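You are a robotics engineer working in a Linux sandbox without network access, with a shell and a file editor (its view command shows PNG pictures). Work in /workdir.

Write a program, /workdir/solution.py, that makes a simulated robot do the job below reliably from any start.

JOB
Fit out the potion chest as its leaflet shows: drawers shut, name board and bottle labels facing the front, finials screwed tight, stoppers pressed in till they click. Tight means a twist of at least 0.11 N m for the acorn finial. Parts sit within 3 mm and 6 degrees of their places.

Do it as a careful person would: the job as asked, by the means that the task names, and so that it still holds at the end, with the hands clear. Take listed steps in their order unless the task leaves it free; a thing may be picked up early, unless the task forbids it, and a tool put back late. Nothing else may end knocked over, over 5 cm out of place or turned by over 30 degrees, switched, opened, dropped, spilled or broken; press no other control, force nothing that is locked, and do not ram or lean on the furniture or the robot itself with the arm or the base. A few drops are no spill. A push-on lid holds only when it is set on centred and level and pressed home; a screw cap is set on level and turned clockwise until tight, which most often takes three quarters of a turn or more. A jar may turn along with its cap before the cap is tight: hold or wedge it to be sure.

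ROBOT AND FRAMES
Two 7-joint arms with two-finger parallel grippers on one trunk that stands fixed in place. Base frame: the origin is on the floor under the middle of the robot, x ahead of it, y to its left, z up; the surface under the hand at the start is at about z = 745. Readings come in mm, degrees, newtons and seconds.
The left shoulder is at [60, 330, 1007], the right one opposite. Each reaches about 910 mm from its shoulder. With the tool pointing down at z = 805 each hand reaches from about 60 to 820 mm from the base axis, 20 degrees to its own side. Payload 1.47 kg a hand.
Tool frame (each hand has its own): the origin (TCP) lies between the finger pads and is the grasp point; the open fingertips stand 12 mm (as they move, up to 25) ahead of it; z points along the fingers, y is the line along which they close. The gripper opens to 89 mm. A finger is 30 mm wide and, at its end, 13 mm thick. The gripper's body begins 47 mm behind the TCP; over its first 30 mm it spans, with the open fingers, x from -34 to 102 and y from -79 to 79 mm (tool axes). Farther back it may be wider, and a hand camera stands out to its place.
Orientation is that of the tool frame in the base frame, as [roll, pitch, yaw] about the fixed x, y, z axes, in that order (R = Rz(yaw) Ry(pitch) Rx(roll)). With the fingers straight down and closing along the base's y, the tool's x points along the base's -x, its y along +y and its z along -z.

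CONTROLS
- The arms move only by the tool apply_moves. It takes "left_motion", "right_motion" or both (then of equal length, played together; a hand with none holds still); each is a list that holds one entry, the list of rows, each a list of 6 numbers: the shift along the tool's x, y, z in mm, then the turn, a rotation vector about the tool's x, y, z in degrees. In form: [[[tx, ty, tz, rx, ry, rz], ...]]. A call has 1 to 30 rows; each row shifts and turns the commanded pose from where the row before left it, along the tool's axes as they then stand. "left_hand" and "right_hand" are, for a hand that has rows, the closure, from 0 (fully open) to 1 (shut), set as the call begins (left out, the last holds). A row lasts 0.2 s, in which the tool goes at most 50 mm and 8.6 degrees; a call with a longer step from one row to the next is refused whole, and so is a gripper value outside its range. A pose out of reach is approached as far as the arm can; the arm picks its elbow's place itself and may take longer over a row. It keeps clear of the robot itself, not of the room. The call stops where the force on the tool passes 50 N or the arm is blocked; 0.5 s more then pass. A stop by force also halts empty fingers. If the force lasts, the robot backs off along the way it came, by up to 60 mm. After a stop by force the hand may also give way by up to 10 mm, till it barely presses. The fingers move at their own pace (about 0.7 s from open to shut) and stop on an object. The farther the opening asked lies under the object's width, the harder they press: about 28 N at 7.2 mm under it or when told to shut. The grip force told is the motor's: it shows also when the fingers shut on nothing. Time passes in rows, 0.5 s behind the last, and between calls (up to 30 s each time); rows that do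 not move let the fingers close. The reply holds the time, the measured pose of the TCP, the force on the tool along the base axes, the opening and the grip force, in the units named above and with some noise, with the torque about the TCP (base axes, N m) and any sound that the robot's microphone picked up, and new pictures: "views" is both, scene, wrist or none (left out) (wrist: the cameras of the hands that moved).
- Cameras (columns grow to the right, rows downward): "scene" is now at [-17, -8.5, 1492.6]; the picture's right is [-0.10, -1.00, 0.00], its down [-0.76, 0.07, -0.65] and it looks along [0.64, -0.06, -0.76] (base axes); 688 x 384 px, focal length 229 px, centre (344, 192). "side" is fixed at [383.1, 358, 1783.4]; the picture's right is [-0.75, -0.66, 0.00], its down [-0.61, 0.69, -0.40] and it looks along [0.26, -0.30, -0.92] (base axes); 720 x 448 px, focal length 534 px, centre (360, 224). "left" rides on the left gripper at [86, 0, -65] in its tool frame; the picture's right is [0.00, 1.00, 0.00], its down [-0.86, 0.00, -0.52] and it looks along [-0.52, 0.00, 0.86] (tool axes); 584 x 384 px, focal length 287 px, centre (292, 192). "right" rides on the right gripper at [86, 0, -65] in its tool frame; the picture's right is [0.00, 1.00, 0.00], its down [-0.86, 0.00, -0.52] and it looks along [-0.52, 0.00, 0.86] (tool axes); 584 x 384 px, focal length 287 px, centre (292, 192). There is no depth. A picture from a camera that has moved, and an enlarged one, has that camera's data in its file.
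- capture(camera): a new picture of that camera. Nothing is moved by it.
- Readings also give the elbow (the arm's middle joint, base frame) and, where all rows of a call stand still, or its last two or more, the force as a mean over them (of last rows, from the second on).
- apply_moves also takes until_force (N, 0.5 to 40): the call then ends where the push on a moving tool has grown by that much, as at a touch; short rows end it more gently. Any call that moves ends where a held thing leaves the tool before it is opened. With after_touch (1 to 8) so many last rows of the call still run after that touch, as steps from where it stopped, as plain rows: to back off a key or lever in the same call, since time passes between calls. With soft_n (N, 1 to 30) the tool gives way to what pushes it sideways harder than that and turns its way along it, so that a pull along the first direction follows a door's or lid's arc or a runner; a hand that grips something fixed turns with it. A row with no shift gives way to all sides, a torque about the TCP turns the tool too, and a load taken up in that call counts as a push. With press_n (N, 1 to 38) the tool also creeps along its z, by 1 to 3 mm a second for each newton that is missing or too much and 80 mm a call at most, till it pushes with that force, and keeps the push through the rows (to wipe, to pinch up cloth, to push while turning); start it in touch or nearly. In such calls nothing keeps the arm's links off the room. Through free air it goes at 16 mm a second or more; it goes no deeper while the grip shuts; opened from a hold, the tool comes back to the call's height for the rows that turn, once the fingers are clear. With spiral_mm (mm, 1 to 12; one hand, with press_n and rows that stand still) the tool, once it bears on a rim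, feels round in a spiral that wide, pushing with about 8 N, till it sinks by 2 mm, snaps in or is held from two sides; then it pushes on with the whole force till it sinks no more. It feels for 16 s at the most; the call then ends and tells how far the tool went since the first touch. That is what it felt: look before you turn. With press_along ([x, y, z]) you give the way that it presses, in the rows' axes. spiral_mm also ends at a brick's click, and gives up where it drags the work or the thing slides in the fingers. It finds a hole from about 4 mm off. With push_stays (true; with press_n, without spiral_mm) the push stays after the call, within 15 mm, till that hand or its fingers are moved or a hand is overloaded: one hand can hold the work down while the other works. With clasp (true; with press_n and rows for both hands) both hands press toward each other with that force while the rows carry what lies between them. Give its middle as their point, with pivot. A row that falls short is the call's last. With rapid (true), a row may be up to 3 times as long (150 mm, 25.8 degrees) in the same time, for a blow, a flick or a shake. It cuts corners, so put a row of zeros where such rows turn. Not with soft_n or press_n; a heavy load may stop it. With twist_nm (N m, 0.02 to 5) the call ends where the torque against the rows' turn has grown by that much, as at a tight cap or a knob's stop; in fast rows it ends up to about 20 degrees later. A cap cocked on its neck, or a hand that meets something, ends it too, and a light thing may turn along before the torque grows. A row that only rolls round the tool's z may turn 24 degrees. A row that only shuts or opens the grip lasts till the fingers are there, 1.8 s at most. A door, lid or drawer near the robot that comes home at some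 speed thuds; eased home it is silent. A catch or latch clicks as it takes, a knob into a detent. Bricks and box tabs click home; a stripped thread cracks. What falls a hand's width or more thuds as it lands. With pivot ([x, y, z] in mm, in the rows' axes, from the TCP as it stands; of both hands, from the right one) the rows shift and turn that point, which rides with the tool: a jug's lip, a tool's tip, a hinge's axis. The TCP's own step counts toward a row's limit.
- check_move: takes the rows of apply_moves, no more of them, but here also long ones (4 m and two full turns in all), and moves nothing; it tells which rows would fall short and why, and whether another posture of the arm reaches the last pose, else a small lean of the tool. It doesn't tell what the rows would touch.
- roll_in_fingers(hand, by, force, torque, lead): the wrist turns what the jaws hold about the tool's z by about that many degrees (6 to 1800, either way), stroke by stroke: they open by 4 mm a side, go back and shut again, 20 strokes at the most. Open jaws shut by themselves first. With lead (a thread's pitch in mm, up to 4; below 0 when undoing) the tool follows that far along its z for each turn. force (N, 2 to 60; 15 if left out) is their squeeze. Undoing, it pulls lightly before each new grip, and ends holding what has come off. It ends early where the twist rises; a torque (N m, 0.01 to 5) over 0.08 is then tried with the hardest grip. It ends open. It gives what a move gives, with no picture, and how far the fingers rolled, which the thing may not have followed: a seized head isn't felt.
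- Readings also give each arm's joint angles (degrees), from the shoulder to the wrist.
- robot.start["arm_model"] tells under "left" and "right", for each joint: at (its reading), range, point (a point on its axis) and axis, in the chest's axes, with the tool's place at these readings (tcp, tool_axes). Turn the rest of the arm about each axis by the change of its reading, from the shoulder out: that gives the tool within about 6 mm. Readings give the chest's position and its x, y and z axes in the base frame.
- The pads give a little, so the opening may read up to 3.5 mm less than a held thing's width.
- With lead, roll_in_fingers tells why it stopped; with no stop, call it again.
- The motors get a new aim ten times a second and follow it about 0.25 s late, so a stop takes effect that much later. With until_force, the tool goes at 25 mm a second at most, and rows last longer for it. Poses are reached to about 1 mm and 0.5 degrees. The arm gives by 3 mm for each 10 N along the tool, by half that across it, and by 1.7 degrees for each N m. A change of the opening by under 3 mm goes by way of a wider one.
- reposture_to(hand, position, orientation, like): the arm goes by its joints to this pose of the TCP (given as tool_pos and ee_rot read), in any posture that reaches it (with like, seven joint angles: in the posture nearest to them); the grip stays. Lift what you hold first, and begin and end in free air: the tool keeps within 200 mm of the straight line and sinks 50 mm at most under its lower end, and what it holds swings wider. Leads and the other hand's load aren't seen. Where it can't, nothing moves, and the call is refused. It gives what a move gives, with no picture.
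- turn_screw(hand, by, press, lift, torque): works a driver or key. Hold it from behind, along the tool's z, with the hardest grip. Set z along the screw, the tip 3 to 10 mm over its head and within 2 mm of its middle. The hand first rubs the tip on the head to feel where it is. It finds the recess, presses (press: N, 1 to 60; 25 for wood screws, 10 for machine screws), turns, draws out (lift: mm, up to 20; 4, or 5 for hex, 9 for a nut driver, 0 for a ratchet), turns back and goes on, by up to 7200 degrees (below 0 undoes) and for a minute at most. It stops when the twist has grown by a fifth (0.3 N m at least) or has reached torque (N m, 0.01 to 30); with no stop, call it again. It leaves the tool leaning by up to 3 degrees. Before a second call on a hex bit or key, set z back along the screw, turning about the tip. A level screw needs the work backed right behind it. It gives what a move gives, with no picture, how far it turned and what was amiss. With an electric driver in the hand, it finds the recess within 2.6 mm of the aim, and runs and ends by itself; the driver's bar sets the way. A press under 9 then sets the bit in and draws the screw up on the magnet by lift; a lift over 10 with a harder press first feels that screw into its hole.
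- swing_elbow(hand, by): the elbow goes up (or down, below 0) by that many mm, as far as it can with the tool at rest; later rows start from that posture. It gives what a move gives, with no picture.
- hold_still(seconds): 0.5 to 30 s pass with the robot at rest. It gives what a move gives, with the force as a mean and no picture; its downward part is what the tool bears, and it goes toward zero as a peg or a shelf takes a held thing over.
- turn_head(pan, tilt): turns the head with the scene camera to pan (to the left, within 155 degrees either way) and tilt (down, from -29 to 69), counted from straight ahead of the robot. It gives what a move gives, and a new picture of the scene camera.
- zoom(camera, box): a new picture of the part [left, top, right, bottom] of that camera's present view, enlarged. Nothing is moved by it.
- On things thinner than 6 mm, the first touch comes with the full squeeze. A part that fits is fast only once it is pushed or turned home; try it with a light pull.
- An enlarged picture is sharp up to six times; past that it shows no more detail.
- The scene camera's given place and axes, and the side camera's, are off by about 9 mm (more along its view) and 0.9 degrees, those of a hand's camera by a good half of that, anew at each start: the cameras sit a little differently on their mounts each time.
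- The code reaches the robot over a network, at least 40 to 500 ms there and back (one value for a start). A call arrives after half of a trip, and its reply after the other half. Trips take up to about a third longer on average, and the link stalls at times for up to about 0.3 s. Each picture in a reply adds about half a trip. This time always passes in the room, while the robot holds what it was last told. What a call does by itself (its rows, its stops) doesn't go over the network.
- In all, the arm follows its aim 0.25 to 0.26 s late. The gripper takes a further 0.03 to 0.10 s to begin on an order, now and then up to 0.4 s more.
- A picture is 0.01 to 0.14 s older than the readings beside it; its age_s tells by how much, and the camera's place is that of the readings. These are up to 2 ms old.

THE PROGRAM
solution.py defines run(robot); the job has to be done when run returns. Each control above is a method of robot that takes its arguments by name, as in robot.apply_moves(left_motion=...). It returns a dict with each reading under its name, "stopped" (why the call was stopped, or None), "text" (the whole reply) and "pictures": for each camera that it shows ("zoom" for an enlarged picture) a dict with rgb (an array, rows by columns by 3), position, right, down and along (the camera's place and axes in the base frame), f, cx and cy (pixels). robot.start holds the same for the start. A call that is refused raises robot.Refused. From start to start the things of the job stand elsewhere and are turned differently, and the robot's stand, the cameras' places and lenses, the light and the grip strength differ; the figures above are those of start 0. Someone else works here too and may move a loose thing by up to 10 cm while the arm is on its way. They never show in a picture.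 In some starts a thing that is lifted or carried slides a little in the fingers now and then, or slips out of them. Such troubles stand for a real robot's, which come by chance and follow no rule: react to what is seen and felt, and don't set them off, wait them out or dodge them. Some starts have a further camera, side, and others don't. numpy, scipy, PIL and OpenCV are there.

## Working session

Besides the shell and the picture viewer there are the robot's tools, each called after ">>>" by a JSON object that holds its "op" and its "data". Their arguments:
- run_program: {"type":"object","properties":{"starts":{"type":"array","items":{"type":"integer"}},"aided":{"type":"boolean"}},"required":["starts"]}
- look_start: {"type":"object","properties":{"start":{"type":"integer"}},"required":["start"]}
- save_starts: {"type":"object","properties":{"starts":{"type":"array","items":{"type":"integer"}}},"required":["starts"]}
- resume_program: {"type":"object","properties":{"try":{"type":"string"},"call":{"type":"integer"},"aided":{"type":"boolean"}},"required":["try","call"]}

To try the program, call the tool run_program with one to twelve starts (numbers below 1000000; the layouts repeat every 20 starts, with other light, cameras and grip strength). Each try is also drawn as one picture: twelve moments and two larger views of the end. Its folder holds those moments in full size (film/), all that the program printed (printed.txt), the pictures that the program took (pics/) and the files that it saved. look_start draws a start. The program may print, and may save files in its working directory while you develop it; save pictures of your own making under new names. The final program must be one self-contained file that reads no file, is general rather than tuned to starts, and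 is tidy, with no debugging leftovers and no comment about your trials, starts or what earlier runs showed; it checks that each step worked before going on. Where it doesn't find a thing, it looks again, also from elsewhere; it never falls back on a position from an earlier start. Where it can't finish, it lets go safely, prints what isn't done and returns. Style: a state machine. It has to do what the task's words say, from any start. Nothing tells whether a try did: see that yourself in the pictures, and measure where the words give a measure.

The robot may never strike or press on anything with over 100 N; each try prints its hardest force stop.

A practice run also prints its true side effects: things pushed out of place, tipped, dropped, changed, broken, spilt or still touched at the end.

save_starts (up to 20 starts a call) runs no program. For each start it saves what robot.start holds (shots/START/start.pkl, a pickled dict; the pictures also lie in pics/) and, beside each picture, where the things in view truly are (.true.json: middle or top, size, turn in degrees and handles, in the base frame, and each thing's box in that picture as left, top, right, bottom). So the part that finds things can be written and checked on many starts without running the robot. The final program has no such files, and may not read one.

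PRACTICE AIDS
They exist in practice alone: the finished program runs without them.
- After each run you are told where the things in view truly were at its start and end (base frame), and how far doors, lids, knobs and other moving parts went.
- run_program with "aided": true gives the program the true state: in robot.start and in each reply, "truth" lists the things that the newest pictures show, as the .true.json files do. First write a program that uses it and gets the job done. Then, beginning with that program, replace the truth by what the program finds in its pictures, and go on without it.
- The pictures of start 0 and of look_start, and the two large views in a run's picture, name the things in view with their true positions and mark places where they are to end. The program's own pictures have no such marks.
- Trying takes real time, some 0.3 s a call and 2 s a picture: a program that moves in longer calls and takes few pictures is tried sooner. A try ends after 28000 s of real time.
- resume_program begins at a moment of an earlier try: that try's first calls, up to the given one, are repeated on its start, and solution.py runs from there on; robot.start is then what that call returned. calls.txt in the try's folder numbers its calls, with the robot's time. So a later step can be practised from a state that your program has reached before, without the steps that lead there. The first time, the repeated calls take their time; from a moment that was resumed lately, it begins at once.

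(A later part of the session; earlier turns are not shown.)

```bash
cd /workdir && ls src tmp && wc -l src/*.py && cat build.sh && cat src/a_head.py src/b_colours.py src/c_models.py
```

```text
src:
a_head.py
b_colours.py
c_models.py
d_vision.py
e_hand.py
f_parts.py
g_scene.py
h_paths.py
i_plans.py
j_job.py
z_run.py

tmp:
a.txt
arm.py
b.txt
base.py
dev.py
devmain.py
exp.py
eyes.pkl
fitchest.py
fitcol.py
fitparts.py
lay.py
lib.py
m.png
m2.png
mont.py
old_pix.pkl
pfit.py
pix_a.pkl
pix_b.pkl
prof
r_cf0.png
r_cf1.png
r_ck0.png
r_cp0.png
r_cp2.png
r_cp3.png
r_ct0.png
r_dr1.png
r_fi0.png
r_leafz0.png
r_leafz1.png
r_leafz2.png
r_leafz3.png
r_nb0.png
r_nb1.png
rect.py
replay.py
resmain.py
resume.py
scene0.png
scene1.png
sfm.py
side0.png
side1.png
src_bak1
t1.py
t2.py
t3.py
t4.py
t5.py
t6.py
t7.py
t7b.py
t8.py
t9.py
tplan.py
tr.sh
  187 src/a_head.py
   59 src/b_colours.py
  117 src/c_models.py
  259 src/d_vision.py
  165 src/e_hand.py
   90 src/f_parts.py
  164 src/g_scene.py
   73 src/h_paths.py
  190 src/i_plans.py
  425 src/j_job.py
    4 src/z_run.py
 1733 total
#!/bin/bash
# build.sh final | dev [main file]
cd /workdir
cat src/[a-y]_*.py > solution.py
if [ "$1" != final ]; then cat tmp/dev.py ${2:-tmp/devmain.py} >> solution.py; else cat src/z_run.py >> solution.py; fi
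python -m py_compile solution.py && wc -l solution.py
"""Fits out the potion chest as its leaflet shows.

The order is the leaflet's: drawers, name board, finials, bottles, stoppers.
Things are found by fitting models of them to the hand cameras' pictures, and
a state machine (class Job) takes each part from where it lies to its place.

Lengths are in mm, angles in degrees, forces in N.  A pose is a 4 x 4 matrix.
The chest's axes are x to the right, y to the back and z up, seen from its
front; every part has the same axes when it sits in its place.
"""
from dataclasses import dataclass, field
from enum import Enum, auto
from functools import cached_property, lru_cache
from itertools import product

import cv2
import numpy as np
from scipy.spatial import ConvexHull
from scipy.spatial.transform import Rotation


# ------------------------------------------------------------------ geometry

UP = np.array([0.0, 0.0, 1.0])


def pose(place=(0, 0, 0), turn=(0, 0, 0)):
    """The pose with this origin and this rotation vector."""
    matrix = np.eye(4)
    matrix[:3, :3] = cv2.Rodrigues(np.radians(np.array(turn, float)))[0]
    matrix[:3, 3] = place
    return matrix


def upright(place, yaw=0.0):
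    return pose(place, (0, 0, yaw))


def spun(matrix, angle):
    """The pose turned about its own z."""
    return matrix @ upright((0, 0, 0), angle)


def framed(place, axes):
    """The pose with this origin and these x, y and z axes."""
    matrix = pose(place)
    matrix[:3, :3] = Rotation.from_matrix(np.transpose(axes)).as_matrix()
    return matrix


def inverse(matrix):
    return np.linalg.inv(matrix)


def apply(matrix, points):
    return np.asarray(points, float) @ matrix[:3, :3].T + matrix[:3, 3]


def rotation_of(matrix):
    return np.degrees(cv2.Rodrigues(np.array(matrix[:3, :3]))[0].ravel())


def yaw_of(matrix):
    return np.degrees(np.arctan2(matrix[1, 0], matrix[0, 0]))


def tilt_of(matrix):
    """The angle between a pose's z and its parent's."""
    return np.degrees(np.arccos(np.clip(matrix[2, 2], -1, 1)))


def wrap(angle):
    return (angle + 180) % 360 - 180


def length(vector):
    return float(np.linalg.norm(vector))


def unit(vectors):
    return vectors / np.maximum(np.linalg.norm(vectors, axis=-1, keepdims=True), 1e-9)


def nudged(matrix, shift, turn=(0, 0, 0)):
    """The pose shifted, and turned about its own origin, in its parent's axes."""
    result = pose(turn=turn) @ matrix
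    result[:3, 3] = matrix[:3, 3] + shift
    return result


def raised(matrix, height):
    return nudged(matrix, height * UP)


def difference(first, last):
    """The shift and the turn, in the parent's axes, that take one pose to another."""
    return last[:3, 3] - first[:3, 3], rotation_of(last @ inverse(first))


def between(first, last, step, turn):
    """Poses from after the first to the last, at most a step and a turn apart."""
    shift, angle = difference(first, last)
    count = max(1, int(np.ceil(max(length(shift) / step, length(angle) / turn))))
    return [nudged(first, shift * i / count, angle * i / count) for i in range(1, count + 1)]


def box(x0, x1, y0, y1, z0, z1):
    return np.array(list(product((x0, x1), (y0, y1), (z0, z1))), float)


def oval(half_x, half_y, corners=32):
    angles = np.arange(corners) * 2 * np.pi / corners
    return np.c_[half_x * np.cos(angles), half_y * np.sin(angles)]


def rounded_square(half, radius):
    arc = radius * oval(1, 1, 12)[:4] + half - radius
    return np.vstack([arc * signs for signs in product((1, -1), repeat=2)])


def loft(outline, *levels):
    """An outline repeated at each (scale, height)."""
    return np.vstack([np.c_[outline * scale, np.full(len(outline), z)] for scale, z in levels])


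def lathe(*levels):
    """A round body through each (radius, height)."""
    return loft(oval(1, 1), *levels)


class Shape:
    """A thing's model: convex pieces, each given as (colour, corner points)."""

    def __init__(self, pieces, spacing=1.5):
        self.colours = [COLOUR_INDEX[colour] for colour, _ in pieces]
        self.corners = np.vstack([points for _, points in pieces])
        self.low, self.high = self.corners.min(0), self.corners.max(0)
        self.middle = (self.low + self.high) / 2
        self.radius = np.linalg.norm(self.corners - self.middle, axis=1).max()
        self.hulls = [ConvexHull(points) for _, points in pieces]
        self.planes = [np.unique(np.round(hull.equations, 5), axis=0) for hull in self.hulls]
        self.balls = [(hull.points.mean(0), np.linalg.norm(hull.points - hull.points.mean(0), axis=1).max())
                      for hull in self.hulls]
        self.spacing = spacing

    @cached_property
    def edges(self):
        """Rows of a point on an edge, the edge's direction and the normals of its two faces."""
        rows = []
        for hull in self.hulls:
            normals = hull.equations[:, :3]
            for face, neighbours in enumerate(hull.neighbors):
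                for opposite, other in enumerate(neighbours):
                    if other > face and normals[face] @ normals[other] < 0.9999:
                        start, end = hull.points[np.delete(hull.simplices[face], opposite)]
                        count = round(length(end - start) / self.spacing)
                        rows += [(start + (end - start) * (i + 0.5) / count, unit(end - start),
                                  normals[face], normals[other]) for i in range(count)]
        return np.array(rows)

    @cached_property
    def cloud(self):
        """Points all over the surface, for checking clearances."""
        points, gap = [], 2 * self.spacing
        for hull in self.hulls:
            for triangle in hull.points[hull.simplices]:
                count = int(np.linalg.norm(triangle - np.roll(triangle, 1, 0), axis=1).max() / gap) + 1
                i, j = np.triu_indices(count + 1)
                points.append(np.c_[i, j - i, count - j] / count @ triangle)
        points = np.vstack(points)
        return points[np.unique(np.floor(points / gap), axis=0, return_index=True)[1]]

    def cast(self, where, origin, rays):
        """For unit rays from an origin: the distance, colour and normal of what each hits first."""
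        origin, rays = apply(inverse(where), origin), rays @ where[:3, :3]
        depth, colour, normal = np.full(len(rays), np.inf), np.full(len(rays), -1), np.zeros((len(rays), 3))
        for planes, (centre, radius), paint in zip(self.planes, self.balls, self.colours):
            towards = centre - origin
            near = np.flatnonzero(towards @ towards - (rays @ towards) ** 2 < radius ** 2)
            slope = rays[near] @ planes[:, :3].T + 1e-12
            crossing = -(planes[:, :3] @ origin + planes[:, 3]) / slope
            entries = np.where(slope < 0, crossing, -np.inf)
            entry = entries.max(1, initial=0.0)
            hit = (entry < np.where(slope > 0, crossing, np.inf).min(1)) & (entry < depth[near])
            depth[near[hit]], colour[near[hit]] = entry[hit], paint
            normal[near[hit]] = planes[entries[hit].argmax(1), :3]
        return depth, colour, normal


# ------------------------------------------------------------------- colours

# Each material's shades, as hue, saturation and log brightness, each followed by its
# spread, in a picture that is balanced so that the project board shows as BOARD_RGB.
BOARD_RGB = np.array([190.0, 158.0, 104.0])
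COLOURS = {
    "board": [(38, 1.5, 0.44, 0.03, 0.05, 0.14), (38, 1.5, 0.46, 0.03, -0.03, 0.14),
              (37, 1.5, 0.47, 0.03, -0.23, 0.23)],
    "grey": [(55, 4.4, 0.09, 0.03, -0.13, 0.14), (48, 1.5, 0.10, 0.03, -0.14, 0.14)],
    "black": [(52, 6.4, 0.23, 0.05, -1.29, 0.24), (44, 1.5, 0.38, 0.06, -1.53, 0.14),
              (40, 1.5, 0.24, 0.04, -1.64, 0.35)],
    "wood": [(32, 1.5, 0.55, 0.06, -0.35, 0.15), (34, 1.5, 0.44, 0.05, -0.53, 0.18),
             (34, 1.5, 0.52, 0.03, -0.64, 0.14), (32, 1.5, 0.58, 0.08, -0.76, 0.25)],
    "green": [(80, 1.5, 0.37, 0.03, -0.82, 0.14), (73, 4.7, 0.41, 0.03, -1.12, 0.16),
              (76, 4.5, 0.46, 0.04, -1.70, 0.52)],
    "cream": [(43, 1.9, 0.32, 0.03, 0.04, 0.18), (39, 1.7, 0.37, 0.03, -0.27, 0.17),
              (38, 1.5, 0.45, 0.04, -0.67, 0.33)],
    "pink": [(3, 2.0, 0.39, 0.03, -0.10, 0.27), (11, 3.6, 0.53, 0.03, -0.61, 0.15),
             (9, 3.8, 0.58, 0.03, -0.98, 0.23)],
    "blue": [(213, 1.5, 0.35, 0.05, -0.39, 0.25), (216, 1.5, 0.37, 0.10, -1.39, 0.44),
             (214, 1.5, 0.18, 0.06, -1.43, 0.32), (276, 68.8, 0.10, 0.03, -1.55, 0.28)],
    "gold": [(40, 1.5, 0.78, 0.05, -0.04, 0.25), (37, 1.5, 0.88, 0.04, -0.41, 0.15)],
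    "purple": [(292, 5.7, 0.36, 0.07, -0.69, 0.21), (350, 13.5, 0.30, 0.03, -0.87, 0.25),
               (313, 12.5, 0.33, 0.06, -0.88, 0.23), (16, 7.5, 0.38, 0.04, -0.92, 0.31)],
    "teal": [(166, 2.8, 0.51, 0.07, -0.57, 0.22), (154, 6.3, 0.39, 0.05, -0.74, 0.25),
             (113, 21.3, 0.27, 0.03, -0.91, 0.20), (68, 15.6, 0.34, 0.04, -0.95, 0.27)],
    "orange": [(25, 2.0, 0.74, 0.08, -0.21, 0.26), (25, 1.5, 0.79, 0.03, -0.44, 0.23)],
    "red": [(7, 4.0, 0.59, 0.10, -0.28, 0.23), (3, 2.4, 0.66, 0.06, -0.37, 0.22),
            (12, 3.7, 0.69, 0.03, -0.62, 0.16), (20, 4.2, 0.63, 0.04, -0.63, 0.23)],
    "cork": [(25, 1.5, 0.47, 0.06, -0.55, 0.14), (25, 1.5, 0.54, 0.05, -0.77, 0.15),
             (26, 1.5, 0.64, 0.04, -1.10, 0.22)],
}
COLOUR_INDEX = {name: index for index, name in enumerate(COLOURS)}
COLOUR_STEP = 3
COLOUR_LEVELS = 256 // COLOUR_STEP + 1


def hue_saturation_brightness(rgb):
    hsv = cv2.cvtColor(np.float32(rgb).reshape(1, -1, 3), cv2.COLOR_RGB2HSV)[0]
    return hsv[:, 0], hsv[:, 1], np.log((hsv[:, 2] + 1) / BOARD_RGB[0])


@lru_cache(maxsize=None)
def colour_table():
    """For each cell of the RGB cube, the probability of each material."""
    cells = (np.indices((COLOUR_LEVELS,) * 3).reshape(3, -1).T + 0.5) * COLOUR_STEP
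    hue, saturation, brightness = hue_saturation_brightness(cells)
    grain = np.float32(1.5 / cells.max(1))
    table = np.zeros((len(cells), len(COLOURS)), np.float32)
    for column, shades in zip(table.T, COLOURS.values()):
        for mean_h, spread_h, mean_s, spread_s, mean_b, spread_b in shades:
            spread_h = np.minimum(np.hypot(spread_h, 50 * grain / (saturation + 0.02)), 130)
            spread_s = np.hypot(spread_s, grain)
            distance = ((wrap(hue - mean_h) / spread_h) ** 2 + ((saturation - mean_s) / spread_s) ** 2
                        + ((brightness - mean_b) / spread_b) ** 2)
            column += (1 + distance / 8) ** -5.5 / (spread_h * spread_s * spread_b * len(shades))
    return table / (table.sum(1, keepdims=True) + 1e-4)


# ------------------------------------------------------------------- the kit

BOARD_HALF = np.array([310.0, 170.0])
BOARD_THICKNESS, RACK_FLOOR = 9.0, 2.5
BAY_FLOOR, BAY_FRONT, BAY_PITCH = 16.4, -45.0, 66.25
CHEST_TOP, SOCKET_FLOOR, SOCKET_Y = 76.9, 64.0, -13.15
POST_X, POST_Y, POST_TOP, SLOT_FLOOR = 95.5, 39.0, 189.5, 148.4
STUD_X, STUD_TOP = 97.5, 201.0
DRAWER_HALF = np.array([27.85, 42.8])
KNOB_LENGTH, KNOB_HEIGHT = 15.3, 12.5
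BOTTLE_HEIGHT, PLUG_LENGTH = 70.0, 10.0

# For each bottle: its outline, its label's half width and its socket's x.
BOTTLES = {
    "purple": (rounded_square(13.43, 2.6), 9.7, -75.0),
    "teal": (oval(15.46, 15.46, 48), 9.7, -25.0),
    "orange": (oval(17.13, 17.13, 6), 7.3, 25.0),
    "red": (oval(17.9, 12.2, 48), 9.7, 75.0),
}


def chest_shape():
    ceiling = 55.2
    pieces = [("green", box(-108, 108, -47.1, 50.9, 64.1, CHEST_TOP)),
              ("wood", box(-106, 106, BAY_FRONT, 49.4, ceiling, 64.1)),
              ("green", box(-106, 106, 43, 49.4, BAY_FLOOR, ceiling)),
              ("green", box(-106, 106, BAY_FRONT, 49.4, 9, BAY_FLOOR)),
              ("green", np.vstack([box(-110, 110, -49, 50.9, 0, 6.5), box(-107.5, 107.5, -46.5, 49.9, 0, 9.5)]))]
    for side in (-1, 1):
        pieces += [("green", points * (side, 1, 1)) for points in (
            box(28.65, 37.6, BAY_FRONT, 43, BAY_FLOOR, ceiling), box(94.9, 106, BAY_FRONT, 43, BAY_FLOOR, ceiling),
            box(85, 106, 30, 47.9, CHEST_TOP, SLOT_FLOOR), box(90, 106, 30, 47.9, SLOT_FLOOR, POST_TOP),
            box(85, 90, 30, 36, SLOT_FLOOR, POST_TOP), box(85, 90, 41.9, 47.9, SLOT_FLOOR, POST_TOP))]
        pieces.append(("gold", lathe((2.9, POST_TOP), (2.9, STUD_TOP - 1), (2, STUD_TOP)) + (side * STUD_X, POST_Y, 0)))
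    for outline, _, x in BOTTLES.values():
        mouth = outline + 0.95 * unit(outline)
        pieces.append(("wood", loft(mouth, (1, CHEST_TOP - 0.1), (1, CHEST_TOP + 0.02)) + (x, SOCKET_Y, 0)))
    return Shape(pieces, spacing=3.0)


def drawer_shape(colour):
    x, y = DRAWER_HALF
    pieces = [(colour, box(-x, x, -y, 5.6 - y, 0, 38)),
              (colour, np.vstack([box(-x, x, y - 7, y - 4, 0, 38), box(1.5 - x, x - 1.5, y - 7, y, 1.5, 36.5)])),
              (colour, box(-x, 3.8 - x, 5.6 - y, y - 7, 0, 38)), (colour, box(x - 3.8, x, 5.6 - y, y - 7, 0, 38)),
              (colour, box(3.8 - x, x - 3.8, 5.6 - y, y - 7, 0, 1)),
              ("wood", box(3.8 - x, x - 3.8, 5.6 - y, y - 7, 1, 3.5))]
    on_front = pose((0, -y, KNOB_HEIGHT), (90, 0, 0))
    pieces += [("gold", apply(on_front, lathe((3.3, 0), (3.3, 10)))),
               ("gold", apply(on_front, lathe((7.2, 10), (7.2, 14), (5.1, KNOB_LENGTH))))]
    return Shape(pieces, spacing=2.0)


def name_board_shape():
    arch = loft(oval(69.7, 17.8, 40)[:21] + (0, 40), (1, -2.4), (1, 2.4))[:, [0, 2, 1]]
    return Shape([("black", box(-89, 89, -2.4, 2.4, 0, 40)), ("black", arch),
                  ("cream", box(-70.1, 70.1, -2.5, -2.3, 6, 37.5))], spacing=2.0)


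def bottle_shape(colour):
    outline, half, _ = BOTTLES[colour]
    front = outline[outline[:, 1] < -0.5 * outline[:, 1].max()]
    front = front[np.argsort(front[:, 0])]
    across = np.linspace(-half, half, 7)
    label = np.c_[across, np.interp(across, *front.T)]
    label = np.vstack([label - (0, 0.15), label[[0, -1]] + (0, 0.3)])
    return Shape([(colour, loft(outline, (1, 0), (1, 47.1), (0.8, 50))), (colour, lathe((11.25, 50), (8.1, 57.7))),
                  (colour, lathe((8.1, 57.7), (9.8, BOTTLE_HEIGHT))), ("cream", loft(label, (1, 21.4), (1, 42.6))),
                  ("black", lathe((6.9, BOTTLE_HEIGHT - 0.1), (6.9, BOTTLE_HEIGHT + 0.02)))])


def finial_shape():
    return Shape([("gold", lathe((10.5, 0), (12.3, 2), (13, 5), (13, 13.5))),
                  ("gold", lathe((12.3, 13.5), (12, 18.5), (10.4, 24), (7, 29), (1.5, 33)))])


def stopper_shape():
    return Shape([("cork", lathe((10.5, PLUG_LENGTH), (10.5, 23), (8, 26.5))),
                  ("wood", lathe((5.5, 0), (6.5, 1.5), (6.5, PLUG_LENGTH)))])


def board_shape():
    x, y = BOARD_HALF
    return Shape([("board", box(-x, x, -y, y, -BOARD_THICKNESS, 0))], spacing=6.0)


def fixture_shapes():
    """In the project board's axes: the stoppers' rack, the name board's stand and the room that the leaflet takes."""
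    rack = Shape([("wood", box(30, 250, -152, -118, 0, 12))], spacing=2.0)
    stand = Shape([("wood", box(-210, -90, 120, 132, 0, 12)), ("wood", box(-210, -90, 138, 150, 0, 12))], spacing=2.0)
    leaflet = Shape([("grey", np.vstack([box(-480, 40, 200, 420, -9, 0), box(-480, 40, 290, 330, 0, 260)]))], spacing=6.0)
    return rack, stand, leaflet


def fingertip_reach(opening):
    """How far the fingertips stand ahead of the TCP; the finger links swing on an arc."""
    return np.sqrt(55 ** 2 - (opening / 2 - 9) ** 2) - 30.04


def gripper_boxes(opening):
    """The gripper as boxes (x0, x1, y0, y1, z0, z1) in the tool's axes, the fingers first."""
    inner, tip = opening / 2, fingertip_reach(opening)
    one_side = [(-15, 15, inner, inner + 13, tip - 32, tip), (-18, 18, inner, inner + 22, tip - 50, tip - 32),
                (-20, 20, inner, inner + 35, tip - 70, tip - 50)]
    boxes = [(x0, x1, *sorted((side * y0, side * y1)), z0, z1)
             for x0, x1, y0, y1, z0, z1 in one_side for side in (1, -1)]
    return np.array(boxes + [(-34, 34, -50, 50, -77, -47), (-42, 42, -58, 58, -150, -77), (-50, 50, -50, 50, -300, -150),
                             (60, 106, -22, 22, -100, -45), (34, 106, -15, 15, -165, -100)], float)


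@lru_cache(maxsize=None)
def finger_shape(opening):
    """The fingers as the hand's own camera sees them."""
    grown = gripper_boxes(opening)[:6] + (-1, 1, -0.3, 0.3, -1, 1)
    return Shape([("black", box(*limits)) for limits in grown])
```

```bash
cd /workdir && cat src/d_vision.py src/e_hand.py src/f_parts.py
```

```text
# -------------------------------------------------------------------- vision

@dataclass(eq=False)
class Eye:
    """What is learnt about a camera: how it sits off its nominal mount, its lens and its colour balance."""
    mount: np.ndarray = field(default_factory=pose)
    lens: float = 1.0
    gain: np.ndarray = None


@dataclass(eq=False)
class Body:
    """A modelled thing and where it is believed to be."""
    shape: Shape
    where: np.ndarray = None

    @property
    def middle(self):
        return apply(self.where, self.shape.middle)


class View:
    """One picture, with the bodies (the hand's fingers) that hide part of it."""

    def __init__(self, picture, eye, blinds=()):
        self.eye, self.blinds = eye, list(blinds)
        self.nominal = framed(picture["position"], [picture["right"], picture["down"], picture["along"]])
        self.focal, self.centre = picture["f"], np.array([picture["cx"], picture["cy"]])
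        self.size = np.array(picture["rgb"].shape[1::-1])
        self.raw = cv2.GaussianBlur(np.float32(picture["rgb"]), (0, 0), 0.7)
        if eye.gain is None:
            eye.gain = self.balance()
        self.image = self.raw * np.float32(eye.gain)
        cells = self.image * np.minimum(1, 255 / (self.image.max(2, keepdims=True) + 1e-3)) // COLOUR_STEP
        self.cells = np.int32(cells) @ np.int32([COLOUR_LEVELS ** 2, COLOUR_LEVELS, 1])

    def balance(self):
        """The gains that give the project board, the largest bright tan area, its nominal colour."""
        pixels = self.raw[::2, ::2].reshape(-1, 3)
        hue, saturation, brightness = hue_saturation_brightness(pixels)
        tan = (hue > 22) & (hue < 62) & (saturation > 0.28) & (saturation < 0.68)
        if tan.sum() < 200:
            return np.ones(3)
        logs = np.log(pixels[tan] + 1)
        mode = np.median(logs[brightness[tan] > np.percentile(brightness[tan], 70)], axis=0)
        for _ in range(5):
            gaps = logs - mode
            near = (np.ptp(gaps, axis=1) < 0.1) & (np.abs(gaps.mean(1)) < 0.2)
            mode = logs[near].mean(0) if near.any() else mode
        return BOARD_RGB / np.exp(mode)

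    @property
    def camera(self):
        return self.nominal @ self.eye.mount

    def project(self, points):
        local = apply(inverse(self.camera), points)
        return self.centre + self.focal * self.eye.lens * local[..., :2] / np.maximum(local[..., 2:], 1)

    def rays(self, pixels):
        flat = (pixels - self.centre) / (self.focal * self.eye.lens)
        return unit(np.concatenate([flat, np.ones_like(flat[..., :1])], -1)) @ self.camera[:3, :3].T

    def on_level(self, rays, height):
        """Where rays from the camera meet the level plane at this height."""
        origin = self.camera[:3, 3]
        return origin + rays * (height - origin[2]) / np.minimum(rays[..., 2:], -1e-3)

    def scale(self, point):
        """Pixels for each mm at a point."""
        return self.focal / max(apply(inverse(self.camera), point)[2], 30)

    def shows(self, pixels, margin=2):
        return ((pixels > margin) & (pixels < self.size - margin)).all(-1)

    def takes_in(self, shape, where):
        """Whether some of a shape at a pose is within the picture."""
        return self.shows(self.project(apply(where, shape.cloud[::5]))).mean() > 0.05

    def cells_at(self, pixels):
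        spots = np.clip(pixels, 0, self.size - 1).astype(int)
        return self.cells[spots[..., 1], spots[..., 0]]

    def hidden_behind(self, rays, others):
        """How far each ray gets before it meets a finger or one of the other bodies."""
        depth, origin = np.full(len(rays), np.inf), self.camera[:3, 3]
        for body in self.blinds + list(others):
            towards = body.middle - origin
            if (towards @ towards - (rays @ towards) ** 2 < body.shape.radius ** 2).any():
                depth = np.minimum(depth, body.shape.cast(body.where, origin, rays)[0])
        return depth


GROUND = [COLOUR_INDEX[name] for name in ("board", "grey")]


def compare(shape, poses, view, others=(), reach=0.0):
    """Slides the shape's image at each pose over the picture, by up to reach.

    Gives for each pose: how well its colours agree (-1 to 1), the share of it
    that is in sight, and the level shift (x, y, z) at which they agree best.
    """
    middle = np.mean([apply(where, shape.middle) for where in poses], axis=0)
    cell = shape.radius / 20
    inner, slide = 27, int(reach / cell)
    origin, count = view.camera[:3, 3], np.arange(-inner - slide, inner + slide + 1)
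    right = unit(np.cross(view.camera[:3, 1], middle - origin))
    screen = middle + cell * np.stack(np.meshgrid(count, count), -1) @ [right, np.cross(unit(middle - origin), right)]
    grid, rays = view.project(screen), unit(screen - origin)
    blocked = view.hidden_behind(rays.reshape(-1, 3), others).reshape(len(count), -1)
    in_sight = np.float32(view.shows(grid, 0) & (blocked > length(middle - origin)))
    chances = colour_table()[view.cells_at(grid)]
    own = sorted(set(shape.colours))
    against = 0.3 + 0.7 * chances[..., sorted(set(own + GROUND))].sum(-1)
    evidence = {colour: (2 * chances[..., colour] - against) * in_sight for colour in own}
    spill = -chances[..., shape.colours[0]] * in_sight
    core = rays[slide:len(count) - slide, slide:len(count) - slide].reshape(-1, 3)
    results = []
    for where in poses:
        drawn = shape.cast(where, origin, core)[1].reshape(2 * inner + 1, -1)
        mask = np.float32(drawn >= 0)
        layers = [(evidence[colour], np.float32(drawn == colour)) for colour in own]
        layers.append((spill, cv2.dilate(mask, np.ones((7, 7))) - mask))
        total = sum(cv2.matchTemplate(layer, stencil, cv2.TM_CCORR) for layer, stencil in layers)
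        row, column = np.unravel_index(total.argmax(), total.shape)
        seen = (in_sight[row:row + len(mask), column:column + len(mask)] * mask).sum()
        shift = view.on_level(rays[row + inner, column + inner], middle[2]) - middle if slide else np.zeros(3)
        results.append((total[row, column] / max(seen, 0.3 * mask.sum(), 1), seen / max(mask.sum(), 1), *shift))
    return results


def match_edges(body, view, others, reach):
    """Seeks each of the body's visible edge points in the picture, up to reach pixels across the edge.

    Gives the points (in the body's axes), the directions of search, the pixels found and their weights.
    """
    origin = view.camera[:3, 3]
    points, along, first, second = body.shape.edges.transpose(1, 0, 2)
    towards = unit(apply(inverse(body.where), origin) - points)
    facing = np.array([(first * towards).sum(1), (second * towards).sum(1)])
    sharp = (first * second).sum(1) < 0.9
    keep = (facing.prod(0) < 0) | (sharp & (facing.max(0) > 0.05))
    keep &= view.shows(view.project(apply(body.where, points)), 4)
    points, along = points[keep], along[keep]
    world = apply(body.where, points)
    pixels = view.project(world)
    tangent = unit(view.project(apply(body.where, points + 0.05 * along)) - pixels)
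    across = tangent @ [[0, 1], [-1, 0]]

    # An edge shows where the model differs on its two sides and nothing stands in front.
    distance = np.linalg.norm(world - origin, axis=1)
    sides = [body.shape.cast(body.where, origin, view.rays(pixels + side * 0.6 * across)) for side in (-1, 1)]
    (depth_a, colour_a, normal_a), (depth_b, colour_b, normal_b) = sides
    slack = 1.0 + 4 / view.scale(body.middle)
    nearest, farthest = np.minimum(depth_a, depth_b), np.maximum(depth_a, depth_b)
    keep = (nearest > distance - slack) & (nearest < distance + 4 * slack)
    keep &= (colour_a != colour_b) | ((normal_a * normal_b).sum(1) < 0.9) | (farthest > nearest + 2 * slack)
    keep &= view.hidden_behind(view.rays(pixels), others) > distance - 0.5
    points, pixels, tangent, across = points[keep], pixels[keep], tangent[keep], across[keep]
    colour_a, colour_b = colour_a[keep, None], colour_b[keep, None]
    if not len(points):
        return points, across, pixels, np.zeros(0)

    offsets = np.arange(-np.ceil(reach) - 3, np.ceil(reach) + 3.1, 0.5)
    line = pixels[:, None] + offsets[None, :, None] * across[:, None]
    profile = np.mean([cv2.remap(view.image, np.float32(line + shift * tangent[:, None] - 0.5), None, cv2.INTER_LINEAR,
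                                 borderMode=cv2.BORDER_REPLICATE) for shift in (-1.2, 0, 1.2)], axis=0)
    contrast = np.linalg.norm(profile[:, 2:] - profile[:, :-2], axis=2)[:, 4:-4]
    cells = view.cells_at(line)

    def belongs(colour, other):
        chance = colour_table()[cells, np.where(colour < 0, other, colour)]
        return np.where(colour < 0, 1 - chance, chance)

    before, after = belongs(colour_a, colour_b), belongs(colour_b, colour_a)
    agreement = (before[:, :-12] + before[:, 3:-9]) * (after[:, 12:] + after[:, 9:-3]) / 4
    offsets, left, peak, right = offsets[6:-6], contrast[:, :-2], contrast[:, 1:-1], contrast[:, 2:]
    strength = np.sqrt(np.minimum(peak / 25, 1))
    merit = strength * (peak >= left) * (peak >= right) * (peak > 2) * (0.2 + agreement)
    best = np.arange(len(points)), (merit * np.exp(-(offsets / reach) ** 2)).argmax(1)
    found = offsets[best[1]] + 0.25 * (left - right)[best] / np.minimum((left - 2 * peak + right)[best], -1e-6)
    return points, across, pixels + np.clip(found, -reach, reach)[:, None] * across, merit[best]


RESTING = (20, 20, 0.03, 0.02, 0.02, 20)
LOOSE = (20, 20, 20, 20, 20, 20)


def refine(bodies, views, others=(), slack=RESTING, axes=np.eye(4), reach=4.0, passes=4, eye=None):
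    """Moves the bodies, and with eye also that camera's calibration, till their edges lie on the pictures'.

    slack tells how far each may shift along and turn about the given axes, and reach how far
    off (mm) they may be.  Gives for each body the share of its edge points that were found in place.
    """
    frame = axes[:3, :3]
    spread = np.r_[np.tile(slack, len(bodies)), (5, 5, 5, 1, 1, 1, 0.3) if eye else np.full(7, 1e-6)]
    moved = np.zeros(len(spread))
    for share in np.linspace(1, 0, passes) ** 1.5:
        rows, gaps, weights, widths, owners = [], [], [], [], []
        for (index, body), view in product(enumerate(bodies), views):
            search = np.clip(share * reach * view.scale(body.middle), 2, 30)
            rest = [other for other in (*bodies, *others) if other is not body]
            points, across, found, weight = match_edges(body, view, rest, search)
            world = apply(body.where, points)
            local = apply(inverse(view.camera), world)
            flat = (across * local[:, :2]).sum(1) / local[:, 2]
            slope = view.focal * np.c_[across, -flat] / local[:, 2:]
            push = slope @ view.camera[:3, :3].T
            row = np.zeros((len(points), len(spread)))
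            row[:, 6 * index:6 * index + 6] = np.c_[push @ frame, np.radians(np.cross(world - body.middle, push) @ frame)]
            row[:, -7:] = np.c_[-slope, -np.radians(np.cross(local, slope)), view.focal * flat / 100]
            rows.append(row)
            gaps.append(((view.project(world) - found) * across).sum(1))
            weights.append(weight)
            widths.append(np.full(len(points), search / 4))
            owners.append(np.full(len(points), index))
        rows, gaps, weights, widths, owners = map(np.concatenate, (rows, gaps, weights, widths, owners))
        step = np.zeros(len(spread))
        for loosen in (4, 2, 1.5, 1, 1, 1):
            trust = 0.3 * weights / (1 + ((gaps + rows @ step) / (loosen * widths)) ** 2)
            step = -np.linalg.solve(rows.T @ (rows * trust[:, None]) + np.diag(spread ** -2.0),
                                    rows.T @ (trust * gaps) + moved / spread ** 2)
        moved += step
        for body, change in zip(bodies, step[:-7].reshape(-1, 2, 3) @ frame.T):
            middle = body.middle
            body.where = pose(middle + change[0], change[1]) @ pose(-middle) @ body.where
        if eye:
            eye.mount = eye.mount @ pose(step[-7:-4], step[-4:-1])
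            eye.lens *= 1 + step[-1] / 100
    in_place = (np.abs(gaps + rows @ step) < 0.9) & (weights > 0.05)
    return [in_place[owners == index].sum() / max((owners == index).sum(), 20) for index in range(len(bodies))]


def patches(shape, view, height, others):
    """The areas of the shape's main colour that no other body explains: each one's size and its middle on a level."""
    mask = np.uint8(colour_table()[view.cells, shape.colours[0]] > 0.5)
    mask = cv2.morphologyEx(mask, cv2.MORPH_OPEN, np.ones((2, 2)))
    alike = [body for body in others if shape.colours[0] in body.shape.colours]
    mask[rows, columns] = np.isinf(view.hidden_behind(view.rays(np.c_[columns, rows] + 0.5), alike))
    _, _, stats, middles = cv2.connectedComponentsWithStats(cv2.morphologyEx(mask, cv2.MORPH_CLOSE, np.ones((5, 5))))
    points = view.on_level(view.rays(middles[1:]), height)
    sizes = [area / (shape.radius * view.scale(point)) ** 2 for area, point in zip(stats[1:, cv2.CC_STAT_AREA], points)]
    return [(size, point) for size, point in zip(sizes, points) if 0.08 < size < 10]


def judge(shape, poses, views, others, reach):
    """The best of the poses by the colours in all the views: its agreement, its share in sight and the pose, shifted."""
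    middle = apply(poses[0], shape.middle)
    views = [view for view in views if view.takes_in(shape, poses[0])]
    if not views:
        return 0.0, 0.0, poses[0]
    results = np.array([compare(shape, poses, view, others, reach) for view in views])
    weights = results[..., 1].mean(1) * [view.scale(middle) for view in views] + 1e-6
    means = np.average(results, axis=0, weights=weights)
    best = means[:, 0].argmax()
    return means[best, 0], results[:, best, 1].max(), nudged(poses[best], means[best, 2:])


# ---------------------------------------------------------------------- arms

FULL_OPENING = 88.9
FULL_STRETCH, WRIST_LIMIT = 638, 166
SWINGS = (0, 35, -35, 65, -65)


class Trouble(Exception):
    """A step did not go as planned."""


def pointing_down(place, yaw, lean=0.0):
    """A tool pose with the camera towards yaw; a lean tips the gripper's body towards the camera's side."""
    return upright(place, yaw) @ pose(turn=(0, lean, 0)) @ pose(turn=(180, 0, 0))


class Hand:
    """One arm with its gripper and camera, and the part that it holds."""

    def __init__(self, robot, side):
        self.robot, self.side, self.sign = robot, side, 1 if side == "right" else -1
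        self.eye, self.load, self.hold, self.held_width = Eye(), None, None, 0.0
        self.read(robot.start)
        self.camera = inverse(self.tool) @ self.view(robot.start).nominal

        model = robot.start["arm_model"][side]
        trunk = framed(robot.start["chest position"], robot.start["chest axes"])
        self.rest, self.rest_joints = trunk @ framed(model["tcp"], model["tool_axes"]), np.array(model["at"])
        self.limits = np.array(model["range"]).T
        self.points, self.axes = apply(trunk, model["point"]), unit(model["axis"] @ trunk[:3, :3].T)
        self.shoulder = self.points[0]
        self.twists = np.zeros((7, 4, 4))
        self.twists[:, :3, :3] = np.cross(np.eye(3), self.axes[:, None])
        self.twists[:, :3, 3] = np.cross(self.points, self.axes)

    def chain(self, joints):
        """The tool's pose at these joint angles, and a point on and the direction of each joint's axis."""
        angles = np.radians(joints - self.rest_joints)[:, None, None]
        links = np.eye(4) + np.sin(angles) * self.twists + (1 - np.cos(angles)) * self.twists @ self.twists
        for index in range(1, 7):
            links[index] = links[index - 1] @ links[index]
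        points, axes = (np.einsum("nij,nj->ni", links[:, :3, :3], rows) for rows in (self.points, self.axes))
        return links[6] @ self.rest, points + links[:, :3, 3], axes

    def bearing(self, point):
        return np.degrees(np.arctan2(point[1] - self.shoulder[1], point[0] - self.shoulder[0]))

    def solve(self, tool, swing):
        """The joint angles that reach a pose with the third joint at swing, or None."""
        joints = np.array([self.sign * self.bearing(tool[:3, 3]) - swing / 2, 15, swing, 100, 0, 65, 0])
        joints[6] = self.sign * rotation_of(inverse(self.chain(joints)[0]) @ tool)[2]
        free = [0, 1, 3, 4, 5, 6]
        for _ in range(18):
            now, points, axes = self.chain(joints)
            error = np.concatenate(difference(now, tool))
            if np.abs(error).max() < 0.2:
                joints[6] = wrap(joints[6])
                return joints
            slopes = np.c_[np.radians(np.cross(axes, now[:3, 3] - points)), axes][free]
            step = np.linalg.solve(slopes @ slopes.T + 0.002 * np.eye(6), slopes @ error)
            joints[free] += step * min(1, 20 / np.abs(step).max())
        return None

    def stretch(self, tool):
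        """About how far from the shoulder the wrist is when the tool has this pose."""
        flange = apply(tool, (0, 0, -247)) - self.shoulder
        along = flange @ tool[:3, 2]
        return np.hypot(along, length(flange - along * tool[:3, 2]) - 76)

    def at_ease(self, tool):
        """Whether a pose is in reach with some to spare, and without swinging the elbow out."""
        wrist = wrap(self.bearing(tool[:3, 3]) - yaw_of(tool))
        return abs(wrist) < WRIST_LIMIT - 4 and 260 < self.stretch(tool) < FULL_STRETCH - 8

    def posture(self, tool):
        """Easy joint angles for a pose, with the elbow high and swung outwards no more than needed, or None."""
        if self.stretch(tool) > FULL_STRETCH:
            return None
        for swing in SWINGS:
            joints = self.solve(tool, swing)
            if joints is None or abs(joints[6]) > WRIST_LIMIT or swing * joints[1] < 0:
                continue
            within = ((joints > self.limits[0] + 5) & (joints < self.limits[1] - 5)).all()
            if within and self.chain(joints)[1][3, 2] > self.shoulder[2] + 40:
                return joints
        return None

    def read(self, reply, aim=None):
        """Takes over a reply's readings; aim is the pose that the tool was sent to."""
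        side = self.side
        self.reply, self.stopped = reply, reply.get("stopped") or ""
        turn = Rotation.from_euler("xyz", reply[f"{side}_ee_rot"], degrees=True)
        self.tool = pose(reply[f"{side}_tool_pos"], turn.as_rotvec(degrees=True))
        self.joints, self.opening = np.array(reply[f"{side}_joint angles"]), reply[f"{side}_grip_width"]
        self.force = np.array(reply[f"{side}_wrist_force"])
        self.aim = self.tool if aim is None or self.stopped else aim
        if self.load:
            self.load.where = self.tool @ self.hold
            if self.opening < 0.6 * self.held_width or "held" in self.stopped:
                self.load.seen = False
                name, self.load = self.load.name, None
                raise Trouble(f"the {name} slipped out of the fingers")

    def view(self, reply):
        return View(reply["pictures"][self.side], self.eye, [Body(finger_shape(round(self.opening)), self.tool)])

    def look(self):
        return self.view(self.robot.capture(camera=self.side))

    def reposture(self, tool, joints):
        angles = Rotation.from_matrix(tool[:3, :3]).as_euler("xyz", degrees=True)
        self.read(self.robot.reposture_to(hand=self.side, position=tool[:3, 3].tolist(), orientation=angles.tolist(),
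                                          like=joints.tolist()), tool)
        if length(self.tool[:3, 3] - tool[:3, 3]) > 8:
            raise Trouble(f"the {self.side} arm was stopped on its way")

    def follow(self, poses, opening=None, wait=0, **options):
        """Moves the tool through the poses; gives False where it was stopped short."""
        steps = [inverse(first) @ last for first, last in zip([self.aim] + poses, poses)]
        rows = [[*change[:3, 3].tolist(), *rotation_of(change).tolist()] for change in steps] + [[0] * 6] * wait
        if opening is not None:
            options[f"{self.side}_hand"] = float(np.clip(1 - opening / FULL_OPENING, 0, 1))
        for first in range(0, len(rows), 30):
            self.read(self.robot.apply_moves(**{f"{self.side}_motion": [rows[first:first + 30]]}, **options),
                      poses[-1])
            if self.stopped:
                return False
        return True

    def move(self, goal, step=15.0, **options):
        return self.follow(between(self.aim, goal, step, 4), **options)

    def shift(self, offset, **options):
        return self.move(nudged(self.aim, offset), **options)

    def settle(self, goal, tolerance=0.3):
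        """Brings the tool to the goal more exactly than one move does, by correcting what its readings show."""
        shift, turn = difference(self.tool, goal)
        for attempt in range(14):
            if np.abs(shift).max() < tolerance + 0.03 * attempt and length(turn) < 0.6 + 0.05 * attempt:
                return
            share = 1.0 if length(shift) > 2 else 0.6
            self.move(nudged(self.aim, share * shift, share * turn), step=5)
            shift, turn = difference(self.tool, goal)
        if length(shift) > 3:
            raise Trouble(f"the {self.side} hand does not get to its place")

    def open(self, opening):
        self.load = None
        self.move(self.aim, opening=opening, wait=3)

    def shut(self):
        self.move(self.aim, opening=0, wait=4)

    def take(self, body):
        self.load, self.hold, self.held_width = body, inverse(self.tool) @ body.where, self.opening

    def roll(self, angle, **options):
        self.load = None
        self.read(self.robot.roll_in_fingers(hand=self.side, by=angle, **options))

    def heard(self, *sounds):
        return any(sound in line for line in self.reply["text"].splitlines() if "heard" in line for sound in sounds)


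# --------------------------------------------------------------------- parts

class Kind(Enum):
    CHEST = auto()
    DRAWER = auto()
    NAME_BOARD = auto()
    FINIAL = auto()
    BOTTLE = auto()
    STOPPER = auto()


@dataclass(eq=False)
class Grasp:
    """A way to hold a part: the tool's pose in the part's axes, and the width between the pads."""
    tool: np.ndarray
    width: float


@dataclass(eq=False, kw_only=True)
class Part(Body):
    """A loose thing and its part in the job."""
    name: str
    kind: Kind
    grasps: list                    # the best first
    period: int = 360               # its outline, without label or knob, repeats after this turn
    seat: np.ndarray = None         # its place, in the chest's axes
    way: tuple = (0, 0, 1)          # the direction from the seat out of the chest
    entry: float = 0.0              # how far out along the way it first meets the chest
    short: float = 0.0              # how far out along the way the hand that brings it stops
    host: Body = None               # the part that it sits in
    seen: bool = False
    in_chest: np.ndarray = None     # its pose in the chest's axes, while the chest bears it
    done: bool = False
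    tries: int = 0

    @property
    def round(self):
        return self.kind in (Kind.FINIAL, Kind.STOPPER)

    def spins(self, where):
        """The poses that cannot be told from this one."""
        return [spun(where, angle) for angle in (range(0, 360, 30) if self.round else [0])]

    def out(self, seat, distance):
        """The pose at a distance out from a seat, along the part's way."""
        return seat @ pose(distance * np.array(self.way))

    def stops(self, seat):
        """Where the part waits with the chest in its hand's view, where it is lined up, and where its hand stops."""
        lookout = raised(self.out(seat, self.entry + 10), 85 if self.kind is Kind.DRAWER else 15)
        return [lookout, self.out(seat, self.entry + 4), self.out(seat, self.short)]


def pinches(point, width, bite, yaws, leans=(0,)):
    """Grasps of a point of a part, with the fingertips reaching past it by bite."""
    back = pose((0, 0, bite - fingertip_reach(width)))
    return [Grasp(pointing_down(point, yaw, lean) @ back, width) for lean in leans for yaw in yaws]


def chest_part():
    grasps = [grasp for lean in (0, 15, -15) for yaws, width in (((0, 180), 17.9), ((-90, 90), 21.0))
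              for x in (POST_X, -POST_X) for grasp in pinches((x, POST_Y, 146), width, 10, yaws, [lean])]
    return Part(chest_shape(), name="chest", kind=Kind.CHEST, grasps=grasps)


def kit_parts():
    """The parts in the order in which the leaflet fits them."""
    drawers = [Part(drawer_shape(colour), name=f"{colour} drawer", kind=Kind.DRAWER, period=180,
                    grasps=pinches((0, -30, 25), 55.7, 10.5, [-90]) + pinches((0, -29, 25), 55.7, 10.5, [90], [-15]),
                    seat=pose((bay * BAY_PITCH, BAY_FRONT + DRAWER_HALF[1], BAY_FLOOR)),
                    way=(0, -1, 0), entry=2 * DRAWER_HALF[1], short=36)
               for bay, colour in enumerate(("pink", "cream", "blue"), -1)]
    name_board = Part(name_board_shape(), name="name board", kind=Kind.NAME_BOARD, period=180,
                      grasps=[grasp for lean in (0, 15, -15) for x, z in ((0, 43), (30, 41), (-30, 41), (50, 38), (-50, 38))
                              for grasp in pinches((x, 0, z), 4.9, 10, (0, 180), [lean])],
                      seat=pose((0, POST_Y, SLOT_FLOOR)), entry=POST_TOP - SLOT_FLOOR)
    finials = [Part(finial_shape(), name=f"{name} finial", kind=Kind.FINIAL, grasps=pinches((0, 0, 11), 25.5, 4.5, [-90]),
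                    seat=pose((x, POST_Y, POST_TOP)), entry=STUD_TOP - POST_TOP, short=7)
               for name, x in (("left", -STUD_X), ("right", STUD_X))]
    bottles = [Part(bottle_shape(colour), name=f"{colour} bottle", kind=Kind.BOTTLE, period=period,
                    grasps=pinches((0, 0, 66), 19.6, 10, (-90, -80, -100, -70, -110), (0, 12)),
                    seat=pose((x, SOCKET_Y, SOCKET_FLOOR)), entry=CHEST_TOP - SOCKET_FLOOR)
               for (colour, (_, _, x)), period in zip(BOTTLES.items(), (90, 15, 60, 180))]
    stoppers = [Part(stopper_shape(), name=f"{bottle.name}'s stopper", kind=Kind.STOPPER, host=bottle,
                     grasps=pinches((0, 0, 18), 21, 5, [-90]),
                     seat=raised(bottle.seat, BOTTLE_HEIGHT - PLUG_LENGTH), entry=PLUG_LENGTH)
                for bottle in bottles]
    return drawers + [name_board] + finials + bottles + stoppers
```

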